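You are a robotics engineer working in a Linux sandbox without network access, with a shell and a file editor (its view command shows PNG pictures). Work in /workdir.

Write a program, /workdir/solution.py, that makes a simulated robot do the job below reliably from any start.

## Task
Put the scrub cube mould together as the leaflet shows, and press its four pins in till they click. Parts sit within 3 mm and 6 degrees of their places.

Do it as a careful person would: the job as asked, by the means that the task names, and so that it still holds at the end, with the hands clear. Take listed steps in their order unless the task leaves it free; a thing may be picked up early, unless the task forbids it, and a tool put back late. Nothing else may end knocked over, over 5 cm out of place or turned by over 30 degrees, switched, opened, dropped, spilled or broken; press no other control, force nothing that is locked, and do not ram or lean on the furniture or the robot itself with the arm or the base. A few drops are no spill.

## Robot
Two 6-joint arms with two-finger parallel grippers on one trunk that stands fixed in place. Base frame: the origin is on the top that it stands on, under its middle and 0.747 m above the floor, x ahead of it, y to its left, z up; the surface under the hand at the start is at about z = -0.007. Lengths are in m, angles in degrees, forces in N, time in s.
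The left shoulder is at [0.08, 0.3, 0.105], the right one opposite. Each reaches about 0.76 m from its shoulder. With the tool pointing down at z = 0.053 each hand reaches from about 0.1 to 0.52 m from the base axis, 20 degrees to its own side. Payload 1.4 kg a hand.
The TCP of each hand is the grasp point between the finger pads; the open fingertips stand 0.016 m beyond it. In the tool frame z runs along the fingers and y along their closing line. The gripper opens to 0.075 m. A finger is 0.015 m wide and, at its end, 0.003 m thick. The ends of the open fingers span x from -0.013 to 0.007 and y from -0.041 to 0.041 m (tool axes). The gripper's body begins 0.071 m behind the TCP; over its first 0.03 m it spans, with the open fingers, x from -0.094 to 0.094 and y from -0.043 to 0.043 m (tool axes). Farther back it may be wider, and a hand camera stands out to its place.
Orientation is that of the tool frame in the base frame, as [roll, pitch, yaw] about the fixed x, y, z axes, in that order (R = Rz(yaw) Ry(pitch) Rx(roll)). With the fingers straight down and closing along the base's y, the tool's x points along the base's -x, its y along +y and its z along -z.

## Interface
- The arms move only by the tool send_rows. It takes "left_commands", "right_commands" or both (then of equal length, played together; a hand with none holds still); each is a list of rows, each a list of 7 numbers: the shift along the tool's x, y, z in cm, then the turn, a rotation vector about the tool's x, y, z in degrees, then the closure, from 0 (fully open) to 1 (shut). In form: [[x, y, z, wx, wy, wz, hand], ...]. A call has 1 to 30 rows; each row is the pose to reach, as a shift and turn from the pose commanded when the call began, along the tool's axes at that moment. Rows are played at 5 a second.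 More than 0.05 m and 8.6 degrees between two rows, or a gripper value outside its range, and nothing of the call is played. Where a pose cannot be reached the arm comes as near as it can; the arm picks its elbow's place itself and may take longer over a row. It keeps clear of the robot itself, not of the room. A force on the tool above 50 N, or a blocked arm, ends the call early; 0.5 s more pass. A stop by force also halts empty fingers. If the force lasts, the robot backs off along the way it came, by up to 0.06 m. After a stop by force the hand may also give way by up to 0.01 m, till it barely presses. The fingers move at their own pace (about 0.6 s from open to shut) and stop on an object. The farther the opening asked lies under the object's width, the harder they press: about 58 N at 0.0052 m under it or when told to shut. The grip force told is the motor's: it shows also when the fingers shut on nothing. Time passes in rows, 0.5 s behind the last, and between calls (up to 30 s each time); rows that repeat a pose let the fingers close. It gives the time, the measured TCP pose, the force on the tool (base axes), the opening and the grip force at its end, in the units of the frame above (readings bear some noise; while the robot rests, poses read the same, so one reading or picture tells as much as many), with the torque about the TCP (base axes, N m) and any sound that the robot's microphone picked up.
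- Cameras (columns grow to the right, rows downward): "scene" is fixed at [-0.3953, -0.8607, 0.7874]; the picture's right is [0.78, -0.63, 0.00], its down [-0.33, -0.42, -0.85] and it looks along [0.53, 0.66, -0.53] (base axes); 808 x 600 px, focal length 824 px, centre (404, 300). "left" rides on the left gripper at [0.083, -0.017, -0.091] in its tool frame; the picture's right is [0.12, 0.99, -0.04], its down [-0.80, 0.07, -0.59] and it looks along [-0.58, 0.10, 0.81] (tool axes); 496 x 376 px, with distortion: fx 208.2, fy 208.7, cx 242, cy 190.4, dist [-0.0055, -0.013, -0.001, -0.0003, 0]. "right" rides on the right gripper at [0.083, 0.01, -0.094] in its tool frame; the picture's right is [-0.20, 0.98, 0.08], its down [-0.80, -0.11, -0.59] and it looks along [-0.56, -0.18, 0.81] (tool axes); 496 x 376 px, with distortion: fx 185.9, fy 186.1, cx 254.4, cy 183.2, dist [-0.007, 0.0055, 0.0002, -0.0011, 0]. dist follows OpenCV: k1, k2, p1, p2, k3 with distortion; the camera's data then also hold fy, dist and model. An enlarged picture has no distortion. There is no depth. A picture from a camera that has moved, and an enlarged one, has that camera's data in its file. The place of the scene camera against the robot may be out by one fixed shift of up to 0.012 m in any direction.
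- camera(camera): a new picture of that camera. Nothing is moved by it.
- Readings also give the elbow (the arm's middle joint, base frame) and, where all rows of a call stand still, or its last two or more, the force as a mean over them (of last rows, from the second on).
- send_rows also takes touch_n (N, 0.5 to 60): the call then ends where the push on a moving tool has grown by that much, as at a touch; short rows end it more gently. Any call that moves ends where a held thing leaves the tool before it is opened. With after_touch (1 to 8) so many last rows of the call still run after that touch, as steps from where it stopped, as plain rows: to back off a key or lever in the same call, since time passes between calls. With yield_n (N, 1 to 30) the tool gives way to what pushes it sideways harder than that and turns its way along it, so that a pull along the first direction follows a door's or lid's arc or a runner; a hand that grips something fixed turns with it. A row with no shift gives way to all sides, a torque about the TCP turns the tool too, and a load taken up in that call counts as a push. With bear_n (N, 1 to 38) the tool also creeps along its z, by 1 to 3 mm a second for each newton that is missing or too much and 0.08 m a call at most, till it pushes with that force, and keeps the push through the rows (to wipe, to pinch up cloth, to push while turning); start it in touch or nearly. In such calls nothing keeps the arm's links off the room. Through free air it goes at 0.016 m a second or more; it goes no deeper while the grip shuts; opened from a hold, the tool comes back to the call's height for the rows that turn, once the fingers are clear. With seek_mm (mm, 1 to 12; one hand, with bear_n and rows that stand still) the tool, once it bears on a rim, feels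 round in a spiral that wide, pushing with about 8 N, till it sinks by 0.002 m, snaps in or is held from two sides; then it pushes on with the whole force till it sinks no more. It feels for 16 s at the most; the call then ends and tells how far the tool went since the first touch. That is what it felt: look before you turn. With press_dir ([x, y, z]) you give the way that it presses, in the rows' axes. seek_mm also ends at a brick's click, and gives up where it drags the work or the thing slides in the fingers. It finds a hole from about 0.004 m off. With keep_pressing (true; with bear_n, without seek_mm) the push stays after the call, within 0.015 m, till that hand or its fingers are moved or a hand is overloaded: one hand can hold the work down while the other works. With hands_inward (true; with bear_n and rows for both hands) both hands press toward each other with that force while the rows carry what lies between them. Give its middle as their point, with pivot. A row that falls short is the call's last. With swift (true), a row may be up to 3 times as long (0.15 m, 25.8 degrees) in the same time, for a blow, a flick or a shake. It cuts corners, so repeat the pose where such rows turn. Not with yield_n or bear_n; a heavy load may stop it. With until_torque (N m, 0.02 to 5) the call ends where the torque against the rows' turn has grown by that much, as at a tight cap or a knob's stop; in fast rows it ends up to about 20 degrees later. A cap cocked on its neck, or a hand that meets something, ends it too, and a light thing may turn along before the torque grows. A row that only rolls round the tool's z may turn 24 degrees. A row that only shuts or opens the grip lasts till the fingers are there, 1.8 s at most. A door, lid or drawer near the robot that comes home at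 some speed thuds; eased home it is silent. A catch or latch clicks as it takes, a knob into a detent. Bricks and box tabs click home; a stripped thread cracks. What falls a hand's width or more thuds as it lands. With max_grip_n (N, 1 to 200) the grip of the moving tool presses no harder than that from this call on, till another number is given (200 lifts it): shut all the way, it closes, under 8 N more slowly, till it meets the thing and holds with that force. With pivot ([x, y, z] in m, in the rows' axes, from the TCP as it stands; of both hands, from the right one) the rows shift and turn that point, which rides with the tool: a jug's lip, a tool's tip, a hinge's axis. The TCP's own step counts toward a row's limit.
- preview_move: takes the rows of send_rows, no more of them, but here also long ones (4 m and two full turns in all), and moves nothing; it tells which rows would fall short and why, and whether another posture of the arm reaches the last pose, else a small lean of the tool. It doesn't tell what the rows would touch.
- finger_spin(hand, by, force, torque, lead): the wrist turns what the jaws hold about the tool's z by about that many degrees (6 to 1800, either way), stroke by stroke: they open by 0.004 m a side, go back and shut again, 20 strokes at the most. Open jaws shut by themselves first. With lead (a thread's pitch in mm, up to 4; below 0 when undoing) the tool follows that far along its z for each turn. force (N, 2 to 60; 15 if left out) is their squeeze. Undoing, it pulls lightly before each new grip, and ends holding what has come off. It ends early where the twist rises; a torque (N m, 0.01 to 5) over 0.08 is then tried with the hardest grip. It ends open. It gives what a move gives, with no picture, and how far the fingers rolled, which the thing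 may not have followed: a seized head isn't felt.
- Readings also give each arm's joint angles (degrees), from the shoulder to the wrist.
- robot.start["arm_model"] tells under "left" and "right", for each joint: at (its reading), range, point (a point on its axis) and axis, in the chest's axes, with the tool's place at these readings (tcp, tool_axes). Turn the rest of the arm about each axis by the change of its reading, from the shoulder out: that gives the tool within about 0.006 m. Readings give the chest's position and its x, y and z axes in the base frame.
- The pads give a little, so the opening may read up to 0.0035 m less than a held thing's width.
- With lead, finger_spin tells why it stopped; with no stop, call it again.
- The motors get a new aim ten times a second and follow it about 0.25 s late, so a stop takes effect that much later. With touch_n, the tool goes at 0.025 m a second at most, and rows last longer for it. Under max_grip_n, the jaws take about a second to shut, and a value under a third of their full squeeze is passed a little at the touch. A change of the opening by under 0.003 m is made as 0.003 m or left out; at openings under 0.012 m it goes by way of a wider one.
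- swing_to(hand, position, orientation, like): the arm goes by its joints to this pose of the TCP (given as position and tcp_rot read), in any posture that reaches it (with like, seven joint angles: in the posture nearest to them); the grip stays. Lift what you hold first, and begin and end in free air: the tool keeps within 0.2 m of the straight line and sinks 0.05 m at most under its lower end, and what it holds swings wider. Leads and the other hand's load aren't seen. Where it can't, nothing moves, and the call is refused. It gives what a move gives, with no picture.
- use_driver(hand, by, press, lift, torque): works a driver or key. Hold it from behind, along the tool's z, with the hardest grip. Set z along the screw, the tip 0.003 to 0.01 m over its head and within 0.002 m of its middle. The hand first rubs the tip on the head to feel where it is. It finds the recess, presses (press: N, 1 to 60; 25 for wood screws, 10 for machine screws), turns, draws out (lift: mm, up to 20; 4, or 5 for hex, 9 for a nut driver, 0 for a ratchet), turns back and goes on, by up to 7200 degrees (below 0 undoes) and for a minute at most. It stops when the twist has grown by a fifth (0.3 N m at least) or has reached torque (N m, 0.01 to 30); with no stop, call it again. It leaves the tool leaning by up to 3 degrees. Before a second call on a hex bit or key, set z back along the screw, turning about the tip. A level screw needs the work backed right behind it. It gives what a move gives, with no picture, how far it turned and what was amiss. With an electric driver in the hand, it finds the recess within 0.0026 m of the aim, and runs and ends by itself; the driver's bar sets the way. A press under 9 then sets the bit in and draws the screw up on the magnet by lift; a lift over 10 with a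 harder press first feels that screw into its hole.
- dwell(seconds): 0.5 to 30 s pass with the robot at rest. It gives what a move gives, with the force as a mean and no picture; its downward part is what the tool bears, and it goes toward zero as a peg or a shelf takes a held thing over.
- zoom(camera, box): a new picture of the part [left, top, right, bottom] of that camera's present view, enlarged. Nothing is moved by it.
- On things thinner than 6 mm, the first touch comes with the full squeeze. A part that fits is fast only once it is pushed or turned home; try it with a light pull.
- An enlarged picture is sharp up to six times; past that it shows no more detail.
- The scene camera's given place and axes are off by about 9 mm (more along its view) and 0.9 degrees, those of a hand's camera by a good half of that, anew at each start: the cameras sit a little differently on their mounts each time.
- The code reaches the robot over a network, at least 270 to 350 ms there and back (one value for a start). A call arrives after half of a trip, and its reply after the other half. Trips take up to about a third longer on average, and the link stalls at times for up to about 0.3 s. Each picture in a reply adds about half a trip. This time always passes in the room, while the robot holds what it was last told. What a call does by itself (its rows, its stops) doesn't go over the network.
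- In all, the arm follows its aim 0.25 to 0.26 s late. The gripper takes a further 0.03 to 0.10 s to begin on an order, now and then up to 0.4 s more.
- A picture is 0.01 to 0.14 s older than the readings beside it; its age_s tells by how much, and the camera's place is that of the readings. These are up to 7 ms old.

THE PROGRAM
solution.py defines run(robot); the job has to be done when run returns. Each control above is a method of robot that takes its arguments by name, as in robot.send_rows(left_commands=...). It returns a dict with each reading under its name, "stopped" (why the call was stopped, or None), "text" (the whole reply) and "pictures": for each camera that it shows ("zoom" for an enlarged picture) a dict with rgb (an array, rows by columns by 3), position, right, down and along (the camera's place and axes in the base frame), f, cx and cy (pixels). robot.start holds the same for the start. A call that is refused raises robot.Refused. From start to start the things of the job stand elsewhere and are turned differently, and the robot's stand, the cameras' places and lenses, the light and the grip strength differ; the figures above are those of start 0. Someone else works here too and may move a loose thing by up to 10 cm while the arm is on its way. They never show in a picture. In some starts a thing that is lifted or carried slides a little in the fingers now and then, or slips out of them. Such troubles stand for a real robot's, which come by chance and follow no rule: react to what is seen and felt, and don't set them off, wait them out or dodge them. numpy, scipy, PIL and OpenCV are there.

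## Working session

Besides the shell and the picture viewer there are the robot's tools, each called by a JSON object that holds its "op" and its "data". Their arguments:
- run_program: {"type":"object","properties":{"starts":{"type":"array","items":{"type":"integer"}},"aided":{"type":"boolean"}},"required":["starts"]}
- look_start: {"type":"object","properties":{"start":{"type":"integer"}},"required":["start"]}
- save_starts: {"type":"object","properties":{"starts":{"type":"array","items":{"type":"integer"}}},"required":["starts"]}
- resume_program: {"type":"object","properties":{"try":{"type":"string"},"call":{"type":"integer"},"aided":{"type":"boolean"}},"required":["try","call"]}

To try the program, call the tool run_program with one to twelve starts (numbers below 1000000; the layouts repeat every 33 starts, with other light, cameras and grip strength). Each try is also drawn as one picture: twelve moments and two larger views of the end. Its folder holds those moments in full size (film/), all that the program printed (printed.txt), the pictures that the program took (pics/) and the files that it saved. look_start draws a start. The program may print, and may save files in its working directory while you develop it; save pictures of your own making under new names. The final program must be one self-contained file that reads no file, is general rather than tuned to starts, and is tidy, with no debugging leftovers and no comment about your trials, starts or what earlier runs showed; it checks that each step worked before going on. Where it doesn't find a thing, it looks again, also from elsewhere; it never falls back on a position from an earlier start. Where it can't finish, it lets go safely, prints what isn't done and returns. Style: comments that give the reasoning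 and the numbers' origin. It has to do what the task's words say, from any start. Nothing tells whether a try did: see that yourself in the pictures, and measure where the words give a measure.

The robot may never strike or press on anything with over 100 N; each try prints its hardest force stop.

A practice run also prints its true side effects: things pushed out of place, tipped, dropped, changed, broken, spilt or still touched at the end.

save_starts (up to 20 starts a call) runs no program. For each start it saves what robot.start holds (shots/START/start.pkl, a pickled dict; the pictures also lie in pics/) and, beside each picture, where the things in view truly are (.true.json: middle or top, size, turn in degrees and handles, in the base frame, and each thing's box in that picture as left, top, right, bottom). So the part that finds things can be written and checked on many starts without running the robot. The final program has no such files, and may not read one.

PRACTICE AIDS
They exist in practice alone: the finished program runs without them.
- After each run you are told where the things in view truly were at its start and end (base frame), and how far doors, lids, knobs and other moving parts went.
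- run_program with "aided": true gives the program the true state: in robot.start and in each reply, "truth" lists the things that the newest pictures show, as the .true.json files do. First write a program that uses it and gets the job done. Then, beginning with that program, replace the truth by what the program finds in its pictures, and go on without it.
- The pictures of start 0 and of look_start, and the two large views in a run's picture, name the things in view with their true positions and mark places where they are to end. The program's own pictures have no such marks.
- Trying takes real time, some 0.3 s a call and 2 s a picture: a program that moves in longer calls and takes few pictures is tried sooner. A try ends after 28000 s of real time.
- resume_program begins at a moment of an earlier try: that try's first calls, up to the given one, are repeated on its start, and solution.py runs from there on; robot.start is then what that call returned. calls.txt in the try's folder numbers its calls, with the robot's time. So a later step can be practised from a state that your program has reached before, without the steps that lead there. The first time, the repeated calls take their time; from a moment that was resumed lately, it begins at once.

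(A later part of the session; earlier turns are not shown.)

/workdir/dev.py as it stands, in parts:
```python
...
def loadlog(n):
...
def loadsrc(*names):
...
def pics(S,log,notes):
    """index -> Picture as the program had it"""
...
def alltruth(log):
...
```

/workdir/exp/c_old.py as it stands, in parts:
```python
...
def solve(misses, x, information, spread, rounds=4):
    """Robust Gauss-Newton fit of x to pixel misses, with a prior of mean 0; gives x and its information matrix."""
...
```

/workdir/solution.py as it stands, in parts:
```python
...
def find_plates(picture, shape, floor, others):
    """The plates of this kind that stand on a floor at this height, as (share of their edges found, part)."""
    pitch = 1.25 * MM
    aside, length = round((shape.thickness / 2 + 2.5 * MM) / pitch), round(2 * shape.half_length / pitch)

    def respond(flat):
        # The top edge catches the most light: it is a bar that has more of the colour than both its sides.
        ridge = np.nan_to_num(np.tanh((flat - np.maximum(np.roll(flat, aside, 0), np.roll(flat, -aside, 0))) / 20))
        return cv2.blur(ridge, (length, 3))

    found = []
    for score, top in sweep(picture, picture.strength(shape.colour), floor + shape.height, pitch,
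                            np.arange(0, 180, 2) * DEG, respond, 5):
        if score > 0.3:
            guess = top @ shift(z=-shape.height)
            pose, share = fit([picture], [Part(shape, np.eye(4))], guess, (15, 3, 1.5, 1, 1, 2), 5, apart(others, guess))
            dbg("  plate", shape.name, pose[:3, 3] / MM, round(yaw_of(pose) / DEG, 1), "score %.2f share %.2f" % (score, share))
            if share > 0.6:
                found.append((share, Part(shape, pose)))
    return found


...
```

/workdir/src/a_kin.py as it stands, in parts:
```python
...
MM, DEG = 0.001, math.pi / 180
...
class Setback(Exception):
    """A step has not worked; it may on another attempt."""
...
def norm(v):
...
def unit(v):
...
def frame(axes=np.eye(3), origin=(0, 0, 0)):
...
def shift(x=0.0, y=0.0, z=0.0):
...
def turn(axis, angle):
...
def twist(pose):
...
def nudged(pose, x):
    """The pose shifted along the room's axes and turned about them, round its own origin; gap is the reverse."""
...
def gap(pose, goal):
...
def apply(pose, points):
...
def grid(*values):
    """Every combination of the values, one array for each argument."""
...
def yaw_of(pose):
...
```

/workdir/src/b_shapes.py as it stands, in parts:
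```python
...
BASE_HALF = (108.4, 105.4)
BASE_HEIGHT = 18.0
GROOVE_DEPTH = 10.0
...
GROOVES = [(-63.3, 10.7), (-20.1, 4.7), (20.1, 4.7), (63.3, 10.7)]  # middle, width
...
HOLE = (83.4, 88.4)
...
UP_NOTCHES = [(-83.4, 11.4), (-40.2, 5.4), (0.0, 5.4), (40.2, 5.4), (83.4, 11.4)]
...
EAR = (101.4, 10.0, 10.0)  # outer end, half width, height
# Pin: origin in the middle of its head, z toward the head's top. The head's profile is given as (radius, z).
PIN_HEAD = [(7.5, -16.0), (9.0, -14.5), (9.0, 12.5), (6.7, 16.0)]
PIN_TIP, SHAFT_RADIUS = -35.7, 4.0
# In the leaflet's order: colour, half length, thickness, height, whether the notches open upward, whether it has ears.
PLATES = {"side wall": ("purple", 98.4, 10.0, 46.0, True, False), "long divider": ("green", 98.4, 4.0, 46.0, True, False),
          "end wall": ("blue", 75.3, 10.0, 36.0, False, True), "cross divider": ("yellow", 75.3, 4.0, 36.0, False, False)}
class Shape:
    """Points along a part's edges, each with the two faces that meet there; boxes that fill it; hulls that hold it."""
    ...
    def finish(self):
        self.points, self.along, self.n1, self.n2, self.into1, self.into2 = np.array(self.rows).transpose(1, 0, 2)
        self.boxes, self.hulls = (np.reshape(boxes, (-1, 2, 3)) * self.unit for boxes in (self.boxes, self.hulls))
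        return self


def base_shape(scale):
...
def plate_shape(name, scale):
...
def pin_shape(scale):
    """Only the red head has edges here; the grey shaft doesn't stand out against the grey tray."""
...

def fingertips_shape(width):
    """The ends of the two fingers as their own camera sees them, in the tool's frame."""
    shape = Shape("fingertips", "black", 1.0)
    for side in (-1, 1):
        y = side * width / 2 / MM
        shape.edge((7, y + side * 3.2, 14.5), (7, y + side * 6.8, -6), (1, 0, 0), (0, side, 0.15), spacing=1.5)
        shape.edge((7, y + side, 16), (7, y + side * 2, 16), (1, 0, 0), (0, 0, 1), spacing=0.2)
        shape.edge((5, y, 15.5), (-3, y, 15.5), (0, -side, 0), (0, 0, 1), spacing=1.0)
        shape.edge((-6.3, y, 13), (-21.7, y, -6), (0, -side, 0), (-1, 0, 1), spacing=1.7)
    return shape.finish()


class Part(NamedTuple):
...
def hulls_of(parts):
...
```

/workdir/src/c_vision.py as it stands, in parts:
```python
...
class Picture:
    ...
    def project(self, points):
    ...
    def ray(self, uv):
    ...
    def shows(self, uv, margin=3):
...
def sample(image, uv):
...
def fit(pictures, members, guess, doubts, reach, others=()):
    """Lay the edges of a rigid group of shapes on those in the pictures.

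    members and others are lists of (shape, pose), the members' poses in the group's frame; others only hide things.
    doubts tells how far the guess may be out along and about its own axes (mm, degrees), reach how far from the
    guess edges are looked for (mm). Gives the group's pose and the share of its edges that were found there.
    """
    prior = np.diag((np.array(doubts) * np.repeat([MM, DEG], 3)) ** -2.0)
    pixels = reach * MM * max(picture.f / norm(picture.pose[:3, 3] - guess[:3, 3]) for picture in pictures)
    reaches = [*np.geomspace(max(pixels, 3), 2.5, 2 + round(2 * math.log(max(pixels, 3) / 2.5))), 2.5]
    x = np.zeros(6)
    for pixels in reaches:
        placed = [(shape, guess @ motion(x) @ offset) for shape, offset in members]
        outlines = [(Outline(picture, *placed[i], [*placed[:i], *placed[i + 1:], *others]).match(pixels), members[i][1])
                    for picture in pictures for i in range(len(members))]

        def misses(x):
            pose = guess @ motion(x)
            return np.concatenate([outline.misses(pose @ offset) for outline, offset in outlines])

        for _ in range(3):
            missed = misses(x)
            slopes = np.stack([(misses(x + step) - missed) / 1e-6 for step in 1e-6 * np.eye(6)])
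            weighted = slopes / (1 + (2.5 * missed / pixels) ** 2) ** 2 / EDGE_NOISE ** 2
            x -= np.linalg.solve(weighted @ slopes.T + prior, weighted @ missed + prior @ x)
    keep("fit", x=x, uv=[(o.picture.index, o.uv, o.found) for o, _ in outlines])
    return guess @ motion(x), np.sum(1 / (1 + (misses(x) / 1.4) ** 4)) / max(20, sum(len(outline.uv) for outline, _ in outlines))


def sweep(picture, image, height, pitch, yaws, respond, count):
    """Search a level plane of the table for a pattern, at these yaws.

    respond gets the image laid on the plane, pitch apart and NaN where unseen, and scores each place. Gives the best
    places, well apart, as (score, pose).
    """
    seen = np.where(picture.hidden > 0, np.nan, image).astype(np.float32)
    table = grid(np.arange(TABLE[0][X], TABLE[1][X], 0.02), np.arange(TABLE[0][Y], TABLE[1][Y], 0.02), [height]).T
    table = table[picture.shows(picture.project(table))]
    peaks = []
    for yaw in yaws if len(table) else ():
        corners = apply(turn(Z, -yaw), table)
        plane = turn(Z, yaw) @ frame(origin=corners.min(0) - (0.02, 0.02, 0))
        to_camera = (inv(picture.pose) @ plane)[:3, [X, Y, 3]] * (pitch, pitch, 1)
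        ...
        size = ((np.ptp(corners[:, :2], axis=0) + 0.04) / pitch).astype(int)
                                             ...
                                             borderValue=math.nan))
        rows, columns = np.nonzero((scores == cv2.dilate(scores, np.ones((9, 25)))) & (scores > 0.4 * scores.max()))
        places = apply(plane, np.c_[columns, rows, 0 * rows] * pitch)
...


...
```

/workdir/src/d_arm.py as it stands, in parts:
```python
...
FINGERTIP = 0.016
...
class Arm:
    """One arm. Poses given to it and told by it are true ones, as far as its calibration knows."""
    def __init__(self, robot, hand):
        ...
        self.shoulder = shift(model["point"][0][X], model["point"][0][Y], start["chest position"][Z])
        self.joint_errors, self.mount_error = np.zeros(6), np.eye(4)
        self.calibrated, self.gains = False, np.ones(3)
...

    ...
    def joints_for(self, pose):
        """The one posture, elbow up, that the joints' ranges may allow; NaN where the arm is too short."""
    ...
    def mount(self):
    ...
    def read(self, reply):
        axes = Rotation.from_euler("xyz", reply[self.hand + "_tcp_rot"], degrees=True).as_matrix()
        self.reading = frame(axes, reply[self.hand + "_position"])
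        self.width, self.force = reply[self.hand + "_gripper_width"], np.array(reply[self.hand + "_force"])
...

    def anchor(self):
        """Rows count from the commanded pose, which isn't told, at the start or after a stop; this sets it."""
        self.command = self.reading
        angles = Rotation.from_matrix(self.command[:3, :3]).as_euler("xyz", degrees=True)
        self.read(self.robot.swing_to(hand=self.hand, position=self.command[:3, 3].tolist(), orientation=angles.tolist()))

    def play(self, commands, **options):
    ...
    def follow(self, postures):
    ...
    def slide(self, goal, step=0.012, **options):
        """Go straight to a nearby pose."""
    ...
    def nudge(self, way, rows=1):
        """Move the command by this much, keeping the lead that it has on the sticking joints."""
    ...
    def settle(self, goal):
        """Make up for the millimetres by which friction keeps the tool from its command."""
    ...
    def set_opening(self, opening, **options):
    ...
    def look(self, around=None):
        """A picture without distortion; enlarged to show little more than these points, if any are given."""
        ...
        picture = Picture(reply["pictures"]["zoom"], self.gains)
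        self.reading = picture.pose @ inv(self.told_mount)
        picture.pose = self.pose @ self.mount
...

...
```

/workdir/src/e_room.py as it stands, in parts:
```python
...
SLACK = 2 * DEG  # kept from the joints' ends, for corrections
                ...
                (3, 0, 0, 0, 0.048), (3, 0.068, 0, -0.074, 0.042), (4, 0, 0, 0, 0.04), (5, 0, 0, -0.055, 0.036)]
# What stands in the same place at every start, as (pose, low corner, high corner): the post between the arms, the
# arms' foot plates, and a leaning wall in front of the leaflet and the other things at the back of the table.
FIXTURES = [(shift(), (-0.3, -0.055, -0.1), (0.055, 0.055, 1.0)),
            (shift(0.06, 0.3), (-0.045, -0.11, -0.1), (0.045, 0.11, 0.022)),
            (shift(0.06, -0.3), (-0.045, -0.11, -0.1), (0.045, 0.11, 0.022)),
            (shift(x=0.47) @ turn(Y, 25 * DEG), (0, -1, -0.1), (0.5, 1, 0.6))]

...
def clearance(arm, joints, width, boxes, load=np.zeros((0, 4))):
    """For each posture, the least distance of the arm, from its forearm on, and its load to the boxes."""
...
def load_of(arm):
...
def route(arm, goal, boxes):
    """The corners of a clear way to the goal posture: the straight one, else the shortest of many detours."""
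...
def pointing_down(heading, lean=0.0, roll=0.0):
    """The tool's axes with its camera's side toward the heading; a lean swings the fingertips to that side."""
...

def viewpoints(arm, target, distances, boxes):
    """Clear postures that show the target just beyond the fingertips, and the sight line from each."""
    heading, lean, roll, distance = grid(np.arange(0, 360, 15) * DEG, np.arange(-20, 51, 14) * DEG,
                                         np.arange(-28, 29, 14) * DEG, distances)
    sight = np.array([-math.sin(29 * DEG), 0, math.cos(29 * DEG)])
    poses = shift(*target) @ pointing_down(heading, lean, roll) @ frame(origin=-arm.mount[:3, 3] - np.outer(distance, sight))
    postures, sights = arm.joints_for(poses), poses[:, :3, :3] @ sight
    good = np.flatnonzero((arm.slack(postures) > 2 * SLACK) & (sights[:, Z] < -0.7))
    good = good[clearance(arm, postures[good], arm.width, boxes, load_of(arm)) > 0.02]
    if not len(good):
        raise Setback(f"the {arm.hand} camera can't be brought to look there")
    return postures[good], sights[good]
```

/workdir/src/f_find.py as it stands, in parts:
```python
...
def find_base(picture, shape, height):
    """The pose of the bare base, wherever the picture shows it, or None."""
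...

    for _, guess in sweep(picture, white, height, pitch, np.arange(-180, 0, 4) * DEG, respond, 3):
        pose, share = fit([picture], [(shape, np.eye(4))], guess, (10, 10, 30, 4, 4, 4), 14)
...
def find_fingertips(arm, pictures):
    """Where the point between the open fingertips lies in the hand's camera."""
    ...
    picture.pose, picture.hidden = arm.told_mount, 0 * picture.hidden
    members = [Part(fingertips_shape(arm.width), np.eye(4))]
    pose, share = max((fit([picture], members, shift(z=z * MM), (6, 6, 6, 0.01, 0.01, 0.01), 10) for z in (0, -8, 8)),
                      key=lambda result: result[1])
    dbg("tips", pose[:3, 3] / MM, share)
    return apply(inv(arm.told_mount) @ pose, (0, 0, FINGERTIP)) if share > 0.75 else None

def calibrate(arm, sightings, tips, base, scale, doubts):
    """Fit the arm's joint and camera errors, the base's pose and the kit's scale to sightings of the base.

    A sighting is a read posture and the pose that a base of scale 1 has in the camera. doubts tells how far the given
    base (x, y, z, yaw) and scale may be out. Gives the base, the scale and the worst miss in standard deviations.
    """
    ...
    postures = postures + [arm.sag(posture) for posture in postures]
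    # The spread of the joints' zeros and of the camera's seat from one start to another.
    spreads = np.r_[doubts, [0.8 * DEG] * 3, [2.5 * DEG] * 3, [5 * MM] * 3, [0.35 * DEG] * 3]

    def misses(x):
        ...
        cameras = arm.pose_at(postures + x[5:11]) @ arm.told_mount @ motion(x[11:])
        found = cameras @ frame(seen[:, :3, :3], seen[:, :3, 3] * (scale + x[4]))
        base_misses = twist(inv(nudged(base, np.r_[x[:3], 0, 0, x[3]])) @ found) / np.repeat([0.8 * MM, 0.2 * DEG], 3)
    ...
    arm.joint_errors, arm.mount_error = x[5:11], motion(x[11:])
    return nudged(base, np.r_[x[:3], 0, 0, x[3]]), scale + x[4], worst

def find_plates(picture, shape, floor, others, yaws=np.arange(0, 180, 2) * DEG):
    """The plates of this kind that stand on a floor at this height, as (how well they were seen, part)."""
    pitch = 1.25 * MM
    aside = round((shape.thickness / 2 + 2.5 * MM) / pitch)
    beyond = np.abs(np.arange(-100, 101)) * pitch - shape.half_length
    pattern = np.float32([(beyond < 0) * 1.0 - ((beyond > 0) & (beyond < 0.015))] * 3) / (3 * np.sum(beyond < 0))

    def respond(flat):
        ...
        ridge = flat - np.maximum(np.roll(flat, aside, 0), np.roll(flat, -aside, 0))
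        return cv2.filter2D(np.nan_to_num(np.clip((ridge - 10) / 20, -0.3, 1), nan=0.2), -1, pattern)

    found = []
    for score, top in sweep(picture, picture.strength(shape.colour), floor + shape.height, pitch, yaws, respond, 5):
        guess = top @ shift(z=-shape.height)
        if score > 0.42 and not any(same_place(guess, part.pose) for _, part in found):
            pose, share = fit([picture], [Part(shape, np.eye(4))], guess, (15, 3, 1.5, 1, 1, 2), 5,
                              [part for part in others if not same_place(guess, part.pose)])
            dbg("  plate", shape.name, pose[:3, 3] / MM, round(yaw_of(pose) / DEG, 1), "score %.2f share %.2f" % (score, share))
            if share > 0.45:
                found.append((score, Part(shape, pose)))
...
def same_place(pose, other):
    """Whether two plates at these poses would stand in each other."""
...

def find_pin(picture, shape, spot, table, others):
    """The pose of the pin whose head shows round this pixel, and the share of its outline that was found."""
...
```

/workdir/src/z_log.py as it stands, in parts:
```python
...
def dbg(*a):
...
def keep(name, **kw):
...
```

```bash
cd /workdir && python3 - <<'EOF'
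s=open('src/c_vision.py').read()
s=s.replace('''    prior = np.diag((np.array(doubts) * np.repeat([MM, DEG], 3)) ** -2.0)
''','''    # A seventh unknown is the part of a pixel by which blur and shading make every outline too wide or too narrow.
    prior = np.diag(np.r_[doubts * np.repeat([MM, DEG], 3), 0.5] ** -2.0)
''')
s=s.replace("    x = np.zeros(6)\n    for pixels","    x = np.zeros(7)\n    for pixels")
s=s.replace("for outline, offset in outlines])\n","for outline, offset in outlines]) + x[6]\n")
s=s.replace("1e-6 * np.eye(6)","1e-6 * np.eye(7)")
open('src/c_vision.py','w').write(s)
s=open('src/b_shapes.py').read()
s=s.replace("[(7.5, -16.0), (9.0, -14.5), (9.0, 12.5), (6.7, 16.0)]","[(7.7, -16.0), (9.0, -14.0), (9.0, 13.0), (6.9, 16.0)]")
open('src/b_shapes.py','w').write(s)
s=open('src/f_find.py').read()
s=s.replace('''    aside = round((shape.thickness / 2 + 2.5 * MM) / pitch)
    beyond = np.abs(np.arange(-100, 101)) * pitch - shape.half_length
    pattern = np.float32([(beyond < 0) * 1.0 - ((beyond > 0) & (beyond < 0.015))] * 3) / (3 * np.sum(beyond < 0))
''','''    aside, length = round((shape.thickness / 2 + 2.5 * MM) / pitch), round(2 * shape.half_length / pitch)
''')
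s=s.replace("cv2.filter2D(np.nan_to_num(np.clip((ridge - 10) / 20, -0.3, 1), nan=0.2), -1, pattern)","cv2.blur(np.nan_to_num(np.clip((ridge - 10) / 20, -0.3, 1), nan=0.2), (length, 3))")
s=s.replace('''            pose, share = fit([picture], [Part(shape, np.eye(4))], guess, (15, 3, 1.5, 1, 1, 2), 5,
                              [part for part in others if not same_place(guess, part.pose)])
''','''            # Ears and hidden ends leave the bar's place along itself in doubt.
            pose, share = best_fit([picture], shape, guess @ shift(x=np.arange(-24, 25, 8) * MM), (8, 3, 1.5, 1, 1, 2), 5,
                                   [part for part in others if not same_place(guess, part.pose)])
''')
s=s.replace("if share > 0.45:","if share > 0.5:")
s=s.replace('''    members = [Part(fingertips_shape(arm.width), np.eye(4))]
    pose, share = max((fit([picture], members, shift(z=z * MM), (6, 6, 6, 0.01, 0.01, 0.01), 10) for z in (0, -8, 8)),
                      key=lambda result: result[1])
''','''    guesses = shift(z=np.array([0, -8, 8]) * MM)
    pose, share = best_fit([picture], fingertips_shape(arm.width), guesses, (6, 6, 6, 0.01, 0.01, 0.01), 10)
''')
s=s[:s.index("def find_pin(")]
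s+='''def crossing(pictures, spots):
    """The point nearest to the sight lines through these pixels, and the step from each line to it."""
    across = [np.eye(3) - np.outer(picture.ray(spot), picture.ray(spot)) for picture, spot in zip(pictures, spots)]
    point = np.linalg.solve(sum(across) + 1e-9 * np.eye(3), sum(a @ picture.pose[:3, 3] for a, picture in zip(across, pictures)))
    return point, np.array([a @ (point - picture.pose[:3, 3]) for a, picture in zip(across, pictures)])


def find_pin(pictures, shape, near, table, others):
    """The pose of the pin nearest to this point in two pictures taken from different sides, or None."""
    crossings = [crossing(pictures, spots) for spots in itertools.product(*map(red_spots, pictures))]
    crossings = [(point, steps) for point, steps in crossings if norm(steps).max() < 6 * MM and 0 < point[Z] - table < 0.08]
    if not crossings:
        return None
    point, steps = min(crossings, key=lambda c: norm(c[0][:2] - near[:2]) + 3 * norm(c[1]).max())
    # The two camera places disagree by a millimetre or two, which is many pixels here.
    pictures = [copy.copy(picture) for picture in pictures]
    for picture, step in zip(pictures, steps):
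        picture.pose = frame(origin=step) @ picture.pose
    tilt, yaw = np.c_[[0, 0], grid([45], np.arange(0, 360, 60)), grid([90], np.arange(0, 180, 30))] * DEG
    doubts = (2, 2, 2, 25, 25, 0.01)
    pose, share = best_fit(pictures, shape, frame(origin=point) @ turn(Z, yaw) @ turn(Y, tilt), doubts, 5, others)
    ends = [pose, pose @ turn(Y, math.pi)]
    evidence = [sum(shaft_contrast(picture, shape, end) for picture in pictures) for end in ends]
    if abs(pose[Z, Z]) > 0.75:
        # A steep pin stands on its tip if its head is high enough for that.
        evidence = [end[Z, Z] * (pose[Z, 3] - table - 0.026) for end in ends]
    pose, share = best_fit(pictures, shape, [ends[np.argmax(evidence)]], doubts, 2, others)
    dbg("  pin", pose[:3, 3] / MM, pose[:3, Z], "share %.2f" % share, np.array(evidence), norm(steps) / MM)
    return pose if share > 0.5 else None


def shaft_contrast(picture, shape, pose):
    """How clearly a grey rod stands out from both its sides where this pin's shaft should be."""
    line = apply(pose, np.outer(np.linspace(-21, -32, 8), (0, 0, shape.unit)))
    aside = unit(np.cross(pose[:3, Z], line[0] - picture.pose[:3, 3])) * (SHAFT_RADIUS + 1) * shape.unit
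    uv = picture.project(np.array([line, line + aside, line - aside]))
    middle, *sides = sample(cv2.GaussianBlur(picture.rgb, (0, 0), 1.2), uv)
    grey = np.ptp(middle, axis=1) < 0.3 * middle.max(1)
    # Blue is the colour in which the shaft outshines both the wood and its own shadow on the tray.
    contrast = np.min([middle[:, 2] - side[:, 2] for side in sides], 0) / (middle[:, 2] + 10)
    return np.mean(np.maximum(contrast, 0) * grey * picture.shows(uv).all(0))
'''
open('src/f_find.py','w').write(s)
s=open('src/c_vision.py').read()
s=s.replace('''def sweep(''','''def best_fit(pictures, shape, guesses, doubts, reach, others=()):
    fits = [fit(pictures, [Part(shape, np.eye(4))], guess, doubts, reach, others) for guess in guesses]
    return max(fits, key=lambda result: result[1])


def sweep(''')
open('src/c_vision.py','w').write(s)
EOF
python3 exp/k5.py | grep '!\|^18 26'
cat > exp/k7.py <<'EOF'
import sys,time; sys.path.insert(0,'.')
from dev import *
S=loadsrc(); globals().update({k:v for k,v in S.__dict__.items() if k[0]!='_' and k!='notes'})
np.set_printoptions(precision=2); L=[]; S.dbg=lambda *a:L.append(a)
for s in (12,18,5,27):
    log,notes=loadlog('runs/010_start%d'%s); P=pics(S,log,notes); c=[k for i,n,k in notes if n=='calib'][-1]; sh=pin_shape(c['scale']); tb=[t for t in alltruth(log) if t['name']=='mould base'][0]
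    N=[(i,k) for i,n,k in notes if n=='pin']
    for (i,k),(j,_) in zip(N[::2],N[1::2]):
            t=k['t']; t0=time.time(); near=np.array(t['centre'])+c['base'][:3,3]-tb['centre']
            pose=find_pin([P[i],P[j]],sh,near,c['base'][2,3]-18*sh.unit,[])
            if pose is None: print(s,i,None); continue
            e=apply(pose,(0,0,-9.85*sh.unit))-c['base'][:3,3]+(0,0,9*sh.unit)-(np.array(t['centre'])-tb['centre'])
            print(s,i,(e*1000).round(1),'tilt %d/%d'%(math.acos(pose[2,2])/DEG,t['tilt']),*L[-1][3:],'ang %d'%(math.acos(unit(near-P[i].pose[:3,3])@unit(near-P[j].pose[:3,3]))/DEG),'%.1fs'%(time.time()-t0))
EOF
python3 exp/k7.py
```

```text
18 26 15.6s s .95/0.87 s .78/0.76 e .00/0.70 e .97/0.86 c .75/0.98 c .52/0.69 c .49/0.82
5 28 9.6s s!0,-47 .51/0.59 e .00/0.68 e .97/0.70 c .78/0.98 c .61/0.97
27 26 7.3s e .94/0.88 e .71/0.66 e!174,68 .45/0.12 c .90/0.64 c .87/0.66 c .73/0.67
27 52 11.9s s .83/0.82 s .70/0.84 l .74/0.94 l .68/0.82 e!4,24 .58/0.86
12 55 [-3.9  1.5 -6.6] tilt 90/90 share 0.70 [0.92 0.  ] [1.91 1.91] ang 18 0.3s
12 59 [-5.3  2.7 -0.4] tilt 96/100 share 0.83 [0.02 0.  ] [0.25 0.25] ang 8 0.3s
12 64 [-2.8  3.2 -6.3] tilt 7/0 share 0.86 [ 0.01 -0.01] [1.31 1.31] ang 8 0.3s
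12 70 [-2.  -1.7 -2.3] tilt 7/0 share 0.91 [ 0.02 -0.02] [1.45 1.45] ang 13 0.3s
18 59 [4.4 4.8 1.8] tilt 93/91 share 0.66 [0.74 0.  ] [0.49 0.49] ang 19 0.3s
18 63 [3.1 4.7 1. ] tilt 96/102 share 0.90 [0.22 0.  ] [0.13 0.13] ang 12 0.3s
18 71 [2.6 1.9 5.2] tilt 2/0 share 0.68 [ 0.02 -0.02] [0.46 0.46] ang 25 0.3s
5 57 [-1.3  3.2 -2.9] tilt 94/90 share 0.91 [0.02 0.32] [0.3 0.3] ang 12 0.3s
5 63 [-3.3  4.9 -0.5] tilt 94/90 share 0.90 [0.7 0. ] [0.22 0.22] ang 21 0.3s
5 71 [-2.5  3.7 -1.2] tilt 87/90 share 0.80 [0.42 0.01] [0.12 0.12] ang 29 0.3s
5 75 [-1.1  2.   7.6] tilt 4/0 share 0.91 [ 0.03 -0.03] [0.64 0.64] ang 10 0.3s
27 57 [-3.   2.5  0.5] tilt 93/92 share 0.89 [0.93 0.  ] [0.5 0.5] ang 10 0.3s
27 61 [-0.7  1.9 -0.7] tilt 3/4 share 0.79 [ 0.02 -0.02] [0.06 0.06] ang 31 0.3s
27 68 [-0.8 -0.4 -1.4] tilt 2/0 share 0.80 [ 0.02 -0.02] [0.6 0.6] ang 14 0.3s
```

```bash
cd /workdir && python3 - <<'EOF'
s=open('src/c_vision.py').read()
s=s.replace("respond, count):","respond, least, count):")
s=s.replace("(scores > 0.4 * scores.max())","(scores > least)")
s=s.replace("places, well apart, as (score, pose).","places that score more than least and lie well apart, as (score, pose).")
open('src/c_vision.py','w').write(s)
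s=open('src/f_find.py').read()
s=s.replace("respond, 3):","respond, 0.1, 3):").replace("respond, 5):","respond, 0.42, 5):")
s=s.replace("if score > 0.42 and not any","if norm(top[:3, 3] - picture.pose[:3, 3]) < 0.43 and not any")
s=s.replace('''    aside = unit(np.cross(pose[:3, Z], line[0] - picture.pose[:3, 3])) * (SHAFT_RADIUS + 1) * shape.unit
    uv = picture.project(np.array([line, line + aside, line - aside]))
''','''    aside = unit(np.cross(pose[:3, Z], line[0] - picture.pose[:3, 3])) * shape.unit
    steps = np.add.outer((0, SHAFT_RADIUS + 1.5, -SHAFT_RADIUS - 1.5), np.arange(-2, 3))
    uv = picture.project(line + steps[..., None, None] * aside)
''')
s=s.replace("np.ptp(middle, axis=1) < 0.3 * middle.max(1)","np.ptp(middle, axis=-1) < 0.35 * middle.max(-1)")
s=s.replace("middle[:, 2] - side[:, 2] for side in sides], 0) / (middle[:, 2] + 10)","middle[..., 2] - side[..., 2] for side in sides], 0) / (middle[..., 2] + 10)")
s=s.replace("picture.shows(uv).all(0))","picture.shows(uv).all(0), -1).max()")
s=s.replace("def calibrate(arm, sightings, tips, base, scale, doubts):","def calibrate(arm, sightings, tips, base):")
s=s.replace('''has in the camera. doubts tells how far the given
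    base (x, y, z, yaw) and scale may be out. Gives the base, the scale and the worst miss in standard deviations.''','''has in the camera; base is a first guess.
    Gives the base, the scale and the worst miss in standard deviations.''')
s=s.replace('''    # The spread of the joints' zeros and of the camera's seat from one start to another.
    spreads = np.r_[doubts, ''','''    # How far each may be out: the base's x, y, z and yaw, the scale, the joints' zeros, the camera's seat.
    spreads = np.r_[0.05, 0.05, 0.01, 10 * DEG, 0.05, ''')
s=s.replace("(scale + x[4])","(1 + x[4])").replace("scale + x[4], worst","1 + x[4], worst")
open('src/f_find.py','w').write(s)

s=open('src/d_arm.py').read()
s=s.replace("self.joint_errors, self.mount_error = np.zeros(6), np.eye(4)","self.joint_errors, self.mount_error, self.foot_error = np.zeros(6), np.eye(4), np.eye(4)")
s=s.replace('self.reading = frame(axes, reply','self.reading = self.foot_error @ frame(axes, reply')
s=s.replace('''        self.command = self.reading
        angles = Rotation.from_matrix(self.command[:3, :3]).as_euler("xyz", degrees=True)
        self.read(self.robot.swing_to(hand=self.hand, position=self.command[:3, 3].tolist(), orientation=angles.tolist()))
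''','''        self.command, told = self.reading, inv(self.foot_error) @ self.reading
        angles = Rotation.from_matrix(told[:3, :3]).as_euler("xyz", degrees=True)
        self.read(self.robot.swing_to(hand=self.hand, position=told[:3, 3].tolist(), orientation=angles.tolist()))

    def restand(self, change):
        """Take it that the whole arm stands this much elsewhere on the table."""
        self.foot_error, self.shoulder, self.reading, self.command = (
            change @ pose for pose in (self.foot_error, self.shoulder, self.reading, self.command))
''')
s=s.replace("self.reading = picture.pose @ inv","self.reading = self.foot_error @ picture.pose @ inv")
open('src/d_arm.py','w').write(s)

s=open('src/e_room.py').read()
s=s.replace('''the post between the arms, the
# arms' foot plates, and a leaning''','''the post between the arms, and
# a leaning''')
s=s.replace('''            (shift(0.06, 0.3), (-0.045, -0.11, -0.1), (0.045, 0.11, 0.022)),
            (shift(0.06, -0.3), (-0.045, -0.11, -0.1), (0.045, 0.11, 0.022)),
''','')
s=s[:s.index("def viewpoints")]
s+='''def viewpoints(arm, target, distances, boxes):
    """Clear postures that show the target, and the sight line from each."""
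    heading, lean, roll, distance = grid(np.arange(0, 360, 15) * DEG, np.arange(-20, 51, 14) * DEG,
                                         np.arange(-28, 29, 14) * DEG, distances)
    postures, sights = np.zeros((0, 6)), np.zeros((0, 3))
    # In the tool's frame: just beyond the fingertips is best; near the arm's own foot, beside or between them must do.
    for sight in unit([(-0.47, 0, 1), (-0.5, 0.5, 1), (-0.5, -0.5, 1), (-1.0, 0, 1)]):
        poses = shift(*target) @ pointing_down(heading, lean, roll) @ frame(origin=-arm.mount[:3, 3] - np.outer(distance, sight))
        joints, lines = arm.joints_for(poses), poses[:, :3, :3] @ sight
        good = np.flatnonzero((arm.slack(joints) > 2 * SLACK) & (lines[:, Z] < -0.7))
        good = good[clearance(arm, joints[good], arm.width, boxes, load_of(arm)) > 0.02]
        postures, sights = np.r_[postures, joints[good]], np.r_[sights, lines[good]]
        if len(postures) >= 12:
            break
    if not len(postures):
        raise Setback(f"the {arm.hand} camera can't be brought to look there")
    return postures, sights
'''
open('src/e_room.py','w').write(s)
s=open('src/b_shapes.py').read()
s=s.replace('''def fingertips_shape''','''def tray_shape(scale):
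    """The tray of the long plates, with its rim, their holders and the pins' rack; x runs along the plates."""
    shape = Shape("tray", None, scale)
    a, b, floor, rim = TRAY
    shape.hulls = [[(-a, -b, 0), (a, b, floor)], [(-RACK[1], RACK[0] - RACK[2], 0), (RACK[1], RACK[0] + RACK[2], RACK[3])],
                   [(-a, -b, 0), (a, 4 - b, rim)], [(-a, b - 4, 0), (a, b, rim)],
                   [(-a, -b, 0), (4 - a, b, rim)], [(a - 4, -b, 0), (a, b, rim)]]
    shape.hulls += [[(x - 7, y - 8, 0), (x + 7, y + 8, 18)] for x in (-42, 42) for y in TRAY_SLOTS]
    return shape.finish()


def fingertips_shape''')
s=s.replace("np.array(self.rows).transpose(1, 0, 2)","np.reshape(self.rows, (-1, 6, 3)).swapaxes(0, 1)")
s=s.replace('''# In the leaflet's order''','''TRAY = (115.5, 118.0, 5.0, 8.0)  # half length, half width, heights of the floor and the rim
TRAY_SLOTS = (-40.0, 3.0, 46.0, 89.0)
RACK = (-88.0, 90.0, 11.0, 29.0)  # middle, half length, half width, top
# In the leaflet's order''')
open('src/b_shapes.py','w').write(s)
EOF
cat > src/g_bench.py <<'EOF'


# ---------------------------------------------------------------- the bench

PARKED = np.array([-75, -20, 100, 70, 90, 0]) * DEG  # either arm, swung out to its own side with the hand raised
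TALLEST = 0.075  # nothing of the kit stands higher above the table


def facing(pose, like):
    """Of the two poses that look the same for a part with two like ends, the one nearer to another."""
    return pose if pose[:3, X] @ like[:3, X] > 0 else pose @ turn(Z, math.pi)


class Bench:
    """The two arms, and what their cameras have told of the things on the table."""

    def __init__(self, robot):
        self.arms = [Arm(robot, "left"), Arm(robot, "right")]
        self.table, self.base, self.unit, self.shapes = 0.0, None, MM, {}
        self.built = []  # the mould so far, in the base's frame
        self.loose = []  # the parts seen elsewhere, in the robot's frame
        self.tray = []

    def mould(self):
        return [Part(shape, self.base @ pose) for shape, pose in self.built]

    def others(self, without=None):
        return [part for part in self.mould() + self.loose if part is not without]

    def forget(self, part):
        self.loose = [other for other in self.loose if other is not part]

    def boxes(self, arm, without=None, high=False):
        """All that the arm has to keep clear of; with high, it stays above whatever may stand on the table."""
        boxes = [*FIXTURES, (self.arms[arm is self.arms[0]].shoulder, (-0.055, -0.055, -0.2), (0.055, 0.055, 0.06)),
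                 *[(each.shoulder, (-0.045, -0.11, -0.2), (0.045, 0.11, -0.083)) for each in self.arms],
                 (shift(), (-1, -1, -1), (1, 1, self.table + TALLEST * high))]
        return boxes if high else boxes + hulls_of(self.others(without) + self.tray)

    def travel(self, arm, posture, high=False):
        """Bring one arm to a posture, the other out of its way first."""
        other = self.arms[arm is self.arms[0]]
        if np.abs(other.joints - PARKED).max() > 10 * DEG:
            other.follow(route(other, PARKED, self.boxes(other) + self.boxes(other, high=True)))
        arm.follow(route(arm, posture, self.boxes(arm) + self.boxes(arm, high=high)[-1:]))

    def view(self, arm, target, distances, merit=lambda postures, sights: -sights[:, Z]):
        """Go to look at the target, as steeply as may be unless another merit is given."""
        postures, sights = viewpoints(arm, target, distances, self.boxes(arm, high=True))
        self.travel(arm, postures[np.argmax(merit(postures, sights) - 0.01 * norm(postures - arm.joints))], high=True)

    def calibrate(self, arm, hint):
        """Look at the bare base from seven sides, to learn how this arm errs. Gives the base's pose and scale."""
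        shape, targets = base_shape(1.0), itertools.cycle([hint, (0.29, 0.1, 0), (0.29, -0.1, 0), (0.29, 0.3, 0)])
        base, pictures, sightings, visited = None, [], [], []

        def novelty(postures, sights):
            return norm((postures[:, None] - visited) * (1, 1, 1, 1, 1, 0.5)).min(1) - 3 * sights[:, Z]

        for _ in range(20):
            try:
                if base is None:
                    self.view(arm, next(targets), [0.32])
                else:
                    self.view(arm, base[:3, 3], (0.24, 0.28, 0.32), novelty)
            except Setback:
                base = None
                continue
            picture = arm.look()
            pictures.append(picture)
            visited.append(arm.joints)
            base = find_base(picture, shape, BASE_HEIGHT * MM)
            if base is None:
                dbg("no base")
                continue
            base = facing(base, turn(Z, -90 * DEG))
            sightings.append((arm.joints_for(arm.reading), inv(picture.pose) @ base))
            tips = find_fingertips(arm, pictures) if len(sightings) >= 7 else None
            if tips is None:
                continue
            fitted, scale, worst = calibrate(arm, sightings, tips, shift(*base[:2, 3], 0.014) @ turn(Z, yaw_of(base)))
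            dbg("calib", arm.hand, fitted[:3, 3] / MM, round(yaw_of(fitted) / DEG, 1), "scale %.4f worst %.1f" % (scale, worst), arm.joint_errors / DEG)
            keep("calib", hand=arm.hand, base=fitted, scale=scale, je=arm.joint_errors, me=arm.mount_error, sightings=sightings, tips=tips)
            if worst < 7:
                # The base is white, which tells this camera's colour cast.
                spots = picture.project(apply(base, grid(np.linspace(-0.09, 0.09, 10), (-0.04, 0, 0.04), [0]).T))
                arm.gains, arm.calibrated = 215 / np.median(sample(picture.rgb, spots[picture.shows(spots)]), 0), True
                return fitted, scale
            # The sightings disagree, so the base has been moved between them.
            sightings = sightings[3:]
        raise Setback(f"the {arm.hand} camera doesn't find the base")

    def set_up(self):
        left, right = self.arms
        by_right, right_scale = self.calibrate(right, (0.29, 0.05, 0))
        by_left, left_scale = self.calibrate(left, by_right[:3, 3])
        # Each arm's foot stands some millimetres from where it is said to; both are to tell of one frame.
        self.base = by_left
        if norm(gap(by_left, by_right)[:3]) < 0.035:
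            self.base = nudged(by_left, gap(by_left, by_right) / 2)
            left.restand(self.base @ inv(by_left))
            right.restand(self.base @ inv(by_right))
        scale = (left_scale + right_scale) / 2
        self.unit, self.table = scale * MM, self.base[Z, 3] - BASE_HEIGHT * scale * MM
        self.shapes = {"pin": pin_shape(scale), **{name: plate_shape(name, scale) for name in PLATES}}
        self.built = [Part(base_shape(scale), np.eye(4))]

    def outlooks(self, side):
        """Yield pictures of the table from one place after another, beginning on this side of the base (1 is left)."""
        x, y = self.base[:2, 3]
        for dx, dy in [(0, 0.27), (-0.05, 0.33), (0.05, 0.22), (-0.08, 0.22), (0, 0.42), (0, 0), (0, -0.27), (-0.05, -0.38)]:
            arm = self.arms[int(y + side * dy < 0)]
            try:
                self.view(arm, (x + dx, y + side * dy, self.table), (0.3, 0.33))
            except Setback:
                continue
            yield arm.look()

    def survey(self, wanted):
        """Look for standing plates until as many of each kind are known as wanted says."""
        found = []
        self.loose = [part for part in self.loose if part.shape.name not in wanted]
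        for picture in self.outlooks(1 if PLATES[next(iter(wanted))][4] else -1):
            for name in wanted:
                found += find_plates(picture, self.shapes[name], self.table + TRAY[2] * self.unit, self.others())
            parts = []
            for _, part in sorted(found, key=lambda sighting: -sighting[0]):
                on_base = np.all(np.abs(apply(inv(self.base), part.pose[:3, 3])[:2]) < np.array(BASE_HALF) * self.unit)
                if not on_base and not any(same_place(other.pose, part.pose) for other in parts):
                    parts.append(part)
            if all(sum(part.shape.name == name for part in parts) >= count for name, count in wanted.items()):
                break
        self.loose += parts

    def place_tray(self):
        """The long plates stand in the slots of their tray, which tells where its rim and rack are."""
        poses = [facing(part.pose, turn(Z, -90 * DEG)) for part in self.loose if PLATES[part.shape.name][4]]
        poses.sort(key=lambda pose: pose[X, 3])
        if len(poses) == len(TRAY_SLOTS):
            middles = [apply(pose, (0, -slot * self.unit, 0)) for pose, slot in zip(poses, TRAY_SLOTS)]
            pose = shift(*np.median(middles, 0)[:2], self.table) @ turn(Z, np.median([yaw_of(pose) for pose in poses]))
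            self.tray = [Part(tray_shape(self.unit / MM), pose)]
EOF
cat > src/h_plates.py <<'EOF'


# ---------------------------------------------------------------- handling

LIFT = 0.055  # the straight way up from a grip or a seat: it takes a plate's foot above the others' tops


class Job(Bench):
    def seats(self, name):
        """Where the leaflet puts the parts of this kind, in the base's frame."""
        if name == "pin":
            return list(shift(*(grid((-1, 1), (-1, 1)).T * HOLE * self.unit).T, (EAR[2] - PIN_HEAD[0][1]) * self.unit))
        thick = PLATES[name][2] > 5
        if PLATES[name][4]:
            return [shift(0, y * self.unit, -GROOVE_DEPTH * self.unit) for y, width in GROOVES if (width > 8) == thick]
        return [shift(x=x * self.unit) @ turn(Z, 90 * DEG) for x, width in UP_NOTCHES if (width > 8) == thick]

    def ease(self, arm, poses, opening, boxes, lift=LIFT):
        """For each tool pose, how comfortably the open hand comes straight down to it: 0 at best, -inf if it can't."""
        low, high = arm.joints_for(poses), arm.joints_for(shift(z=lift) @ poses)
        slack = np.minimum(arm.slack(low), arm.slack(high))
        good, ease = np.flatnonzero(slack > SLACK), np.full(len(poses), -np.inf)
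        room = np.minimum(clearance(arm, low[good], opening, boxes), clearance(arm, high[good], opening, boxes))
        ease[good] = np.where(room > 0.5 * MM, np.minimum(room / MM - 5, 0) + np.minimum(slack[good] / DEG - 8, 0) / 3, -np.inf)
        return ease

    def plan_plate(self, parts, seats):
        """Choose a plate, a seat, an arm and a grip (the tool's pose in the plate's frame)."""
        shape = parts[0].shape
        # Cross parts are held between the long plates, where the tapering fingers can't go as deep.
        depth = 0.023 if PLATES[shape.name][4] else 0.016
        along, heading, lean = grid(np.arange(-52, 53, 4) * self.unit, (0, math.pi), np.arange(-30, 21, 10) * DEG)
        grips = shift(along, 0, shape.height - depth) @ pointing_down(heading, lean) @ shift(z=-FINGERTIP)
        merit = -np.abs(along) / 0.02 - np.abs(lean) / (20 * DEG)
        plans = []
        for arm in self.arms:
            picks = [(self.ease(arm, part.pose @ grips, shape.thickness + 0.014, self.boxes(arm, part)), part) for part in parts]
            for seat, flip in itertools.product(seats, (0, math.pi)):
                seat = seat @ turn(Z, flip)
                place = self.ease(arm, self.base @ seat @ grips, shape.thickness + 0.01, self.boxes(arm))
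                for pick, part in picks:
                    total = merit + pick + place
                    plans.append((total.max(), arm, part, grips[total.argmax()], seat))
        total, *plan = max(plans, key=lambda plan: plan[0])
        if total == -np.inf:
            raise Setback(f"no arm can carry the {shape.name} to its place")
        dbg("plan", shape.name, plan[0].hand, "%.1f" % total, plan[2][:3, 3] / MM, plan[2][:3, Z], "seat", plan[3][:3, 3] / MM)
        return plan

    def refit(self, arm, part, reach):
        """The part as the hand's camera now sees it."""
        pose, share = best_fit([arm.look()], part.shape, [part.pose], (5, 4, 2, 1.5, 1, 2), reach, self.others(part))
        dbg("refit", twist(inv(part.pose) @ pose) / np.repeat([MM, DEG], 3), "%.2f" % share)
        self.forget(part)
        if share < 0.5:
            raise Setback(f"the {part.shape.name} isn't where it was")
        self.loose.append(Part(part.shape, pose))
        return self.loose[-1]

    def pick(self, arm, part, grip):
        self.travel(arm, arm.joints_for(shift(z=LIFT) @ part.pose @ grip))
        part = self.refit(arm, part, 6)
        arm.opening = part.shape.thickness + 0.014
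        arm.slide(shift(z=0.032) @ part.pose @ grip)
        arm.settle(shift(z=0.032) @ part.pose @ grip)
        part = self.refit(arm, part, 2)
        arm.slide(part.pose @ grip)
        arm.settle(part.pose @ grip)
        arm.set_opening(0.0)
        dbg("gripped", arm.width / MM, gap(part.pose @ grip, arm.pose) / np.repeat([MM, DEG], 3))
        self.forget(part)
        arm.held, arm.hold = part.shape, inv(grip)
        arm.slide(shift(z=LIFT) @ part.pose @ grip, 0.008)

    def sight(self, arm, reach):
        """Find the mould and the held part anew in one picture, so that the camera's own errors drop out between them."""
        picture = arm.look()
        held, share = best_fit([picture], arm.held, [arm.pose @ arm.hold], (4, 0.5, 4, 0.4, 4, 0.5), reach, self.mould())
        base, base_share = fit([picture], self.built, self.base, (4, 4, 3, 0.5, 0.5, 1.5), reach, [Part(arm.held, held)])
        dbg("sight", twist(inv(arm.pose @ arm.hold) @ held) / np.repeat([MM, DEG], 3), "%.2f" % share, twist(inv(self.base) @ base) / np.repeat([MM, DEG], 3), "%.2f" % base_share)
        if share < 0.4:
            raise Setback(f"the {arm.held.name} has slipped")
        if base_share < 0.5:
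            raise Setback("the base isn't where it was")
        arm.hold, self.base = inv(arm.pose) @ held, base

    def place_plate(self, arm, seat):
        shape = arm.held
        depth = (GROOVE_DEPTH if PLATES[shape.name][4] else PLATES[shape.name][3]) * self.unit

        def goal(height):
            return self.base @ shift(z=height) @ seat @ inv(arm.hold)

        def errors():
            return apply(inv(self.base @ seat) @ arm.pose @ arm.hold, [(-shape.half_length, 0, 0), (shape.half_length, 0, 0)]) - [(-shape.half_length, 0, 0), (shape.half_length, 0, 0)]

        self.travel(arm, arm.joints_for(goal(LIFT)))
        self.sight(arm, 6)
        arm.slide(goal(depth + 0.007))
        for _ in range(8):
            self.sight(arm, 2)
            dbg("   err", errors().ravel() / MM)
            if np.abs(errors()[:, :2]).max() < 0.6 * MM and errors()[:, Z].min() < depth + 4 * MM:
                break
            arm.nudge(gap(arm.pose, goal(depth + 0.0025)))
        arm.nudge((0, 0, -errors()[:, Z].mean() - 0.007, 0, 0, 0), math.ceil(depth / 0.003) + 3)
        dbg("   down", errors().ravel() / MM, arm.force)
        self.sight(arm, 3)
        dbg("   seen", errors().ravel() / MM)
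        arm.slide(arm.pose)
        arm.set_opening(shape.thickness + 0.01)
        arm.held = None
        self.built.append(Part(shape, seat))
        arm.slide(goal(LIFT))
EOF
cat > exp/e7.py <<'EOF'


def run(robot):
    job = Job(robot)
    job.set_up()
    job.survey({"side wall": 2, "long divider": 2})
    job.place_tray()
    job.survey({"end wall": 2, "cross divider": 3})
    keep("world", base=job.base, tray=job.tray[0].pose, unit=job.unit)
    for name in PLATES:
        seats = job.seats(name)
        while seats:
            arm, part, grip, seat = job.plan_plate([p for p in job.loose if p.shape.name == name], seats)
            job.pick(arm, part, grip)
            job.place_plate(arm, seat)
            seats = [s for s in seats if norm(s[:3, 3] - seat[:3, 3]) > MM]
    save_state(job)
EOF
cat >> src/z_log.py <<'EOF'
def save_state(job):
    keep("state", job={k: ([(p.shape.name, p.pose) for p in v] if k in ("built", "loose", "tray") else v) for k, v in job.__dict__.items() if k not in ("arms", "shapes")},
         arms=[{k: (v.name if k == "held" and v else v) for k, v in a.__dict__.items() if k not in ("robot", "lens", "reply")} for a in job.arms])
EOF
./build.sh src/[a-h]_*.py exp/e7.py
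```

```text
(no output)
```

{"op": "run_program", "data": {"starts": [12,5], "aided": true}}

```text
start 12: the program ran to its end; ended at 579 s after 361 calls; force stops 0; side effects: none; picture: runs/011_start12/film.png
truly, at the start (base frame, m): side wall middle [0.37, 0.227, 0.026], turned -94.0 degrees; side wall middle [0.413, 0.224, 0.026], turned 86.0 degrees; long divider middle [0.284, 0.234, 0.026], turned -94.0 degrees; long divider middle [0.327, 0.23, 0.026], turned -94.0 degrees; end wall middle [0.34, -0.33, 0.021], turned 84.0 degrees; end wall middle [0.388, -0.336, 0.021], turned 84.0 degrees; cross divider middle [0.211, -0.316, 0.021], turned 84.0 degrees; cross divider middle [0.254, -0.321, 0.021], turned 102.0 degrees; cross divider middle [0.296, -0.325, 0.021], turned 84.0 degrees; locking pin middle [0.191, 0.31, 0.007], turned 172.0 degrees; locking pin middle [0.295, 0.36, 0.011], turned 26.0 degrees; locking pin middle [0.234, 0.212, 0.032], turned -94.0 degrees; locking pin middle [0.23, 0.162, 0.032], turned -94.0 degrees; mould end tray middle [0.3, -0.326, 0.007], turned -96.0 degrees; mould side tray middle [0.324, 0.23, 0.012], turned -94.0 degrees; card pack middle [0.611, -0.301, 0.013], turned -97.0 degrees
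truly, at the end (base frame, m): side wall middle [0.229, -0.018, 0.029], turned 86.0 degrees; side wall middle [0.355, -0.028, 0.029], turned -94.0 degrees; long divider middle [0.312, -0.024, 0.029], turned 86.0 degrees; long divider middle [0.272, -0.021, 0.029], turned 86.0 degrees; end wall middle [0.286, -0.106, 0.034], turned -5.0 degrees; end wall middle [0.299, 0.06, 0.034], turned -5.0 degrees; cross divider middle [0.296, 0.017, 0.034], turned -4.0 degrees; cross divider middle [0.293, -0.023, 0.034], turned 175.0 degrees; cross divider middle [0.29, -0.063, 0.034], turned -4.0 degrees; locking pin middle [0.191, 0.31, 0.007], turned 172.0 degrees; locking pin middle [0.294, 0.36, 0.011], turned 27.0 degrees; locking pin middle [0.233, 0.212, 0.032], turned -95.0 degrees; locking pin middle [0.229, 0.162, 0.032], turned -95.0 degrees; mould base middle [0.292, -0.023, 0.007], turned -94.0 degrees; mould side tray middle [0.323, 0.23, 0.012], turned -95.0 degrees; cube mould leaflet middle [0.571, -0.011, 0.13], turned -93.0 degrees

start 5: the program ran to its end; ended at 352 s after 175 calls; force stops 0; side effects: none; picture: runs/011_start5/film.png
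truly, at the start (base frame, m): side wall middle [0.391, 0.342, 0.029], turned -96.0 degrees; side wall middle [0.436, 0.338, 0.029], turned 84.0 degrees; long divider middle [0.301, 0.352, 0.029], turned -96.0 degrees; long divider middle [0.346, 0.347, 0.029], turned -96.0 degrees; end wall middle [0.325, -0.222, 0.023], turned 89.0 degrees; end wall middle [0.375, -0.223, 0.023], turned 89.0 degrees; cross divider middle [0.172, -0.213, 0.023], turned 86.0 degrees; cross divider middle [0.219, -0.239, 0.023], turned 85.0 degrees; cross divider middle [0.278, -0.221, 0.023], turned 89.0 degrees; locking pin middle [0.283, 0.401, 0.014], turned 76.0 degrees; locking pin middle [0.268, 0.51, 0.008], turned 85.0 degrees; locking pin middle [0.175, 0.363, 0.009], turned -28.0 degrees; locking pin middle [0.243, 0.278, 0.035], turned -96.0 degrees; mould side tray middle [0.343, 0.347, 0.014], turned -96.0 degrees; mould end tray middle [0.283, -0.221, 0.009], turned -91.0 degrees; ribbon reel middle [0.57, -0.335, 0.014], turned -136.0 degrees
truly, at the end (base frame, m): side wall middle [0.239, 0.102, 0.032], turned 84.0 degrees; side wall middle [0.372, 0.088, 0.032], turned -96.0 degrees; long divider middle [0.285, 0.097, 0.032], turned 84.0 degrees; long divider middle [0.327, 0.093, 0.032], turned 84.0 degrees; end wall middle [0.296, 0.008, 0.037], turned -6.0 degrees; end wall middle [0.375, -0.223, 0.023], turned 89.0 degrees; cross divider middle [0.172, -0.213, 0.023], turned 86.0 degrees; cross divider middle [0.219, -0.239, 0.023], turned 85.0 degrees; cross divider middle [0.278, -0.221, 0.023], turned 89.0 degrees; locking pin middle [0.286, 0.4, 0.014], turned -12.0 degrees; locking pin middle [0.175, 0.363, 0.009], turned -28.0 degrees; locking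 pin middle [0.243, 0.278, 0.035], turned -96.0 degrees; mould base middle [0.305, 0.095, 0.009], turned -96.0 degrees; mould end tray middle [0.283, -0.221, 0.009], turned -91.0 degrees; cube mould leaflet middle [0.588, 0.08, 0.132], turned -94.0 degrees; mould side tray middle [0.343, 0.347, 0.014], turned -96.0 degrees
```

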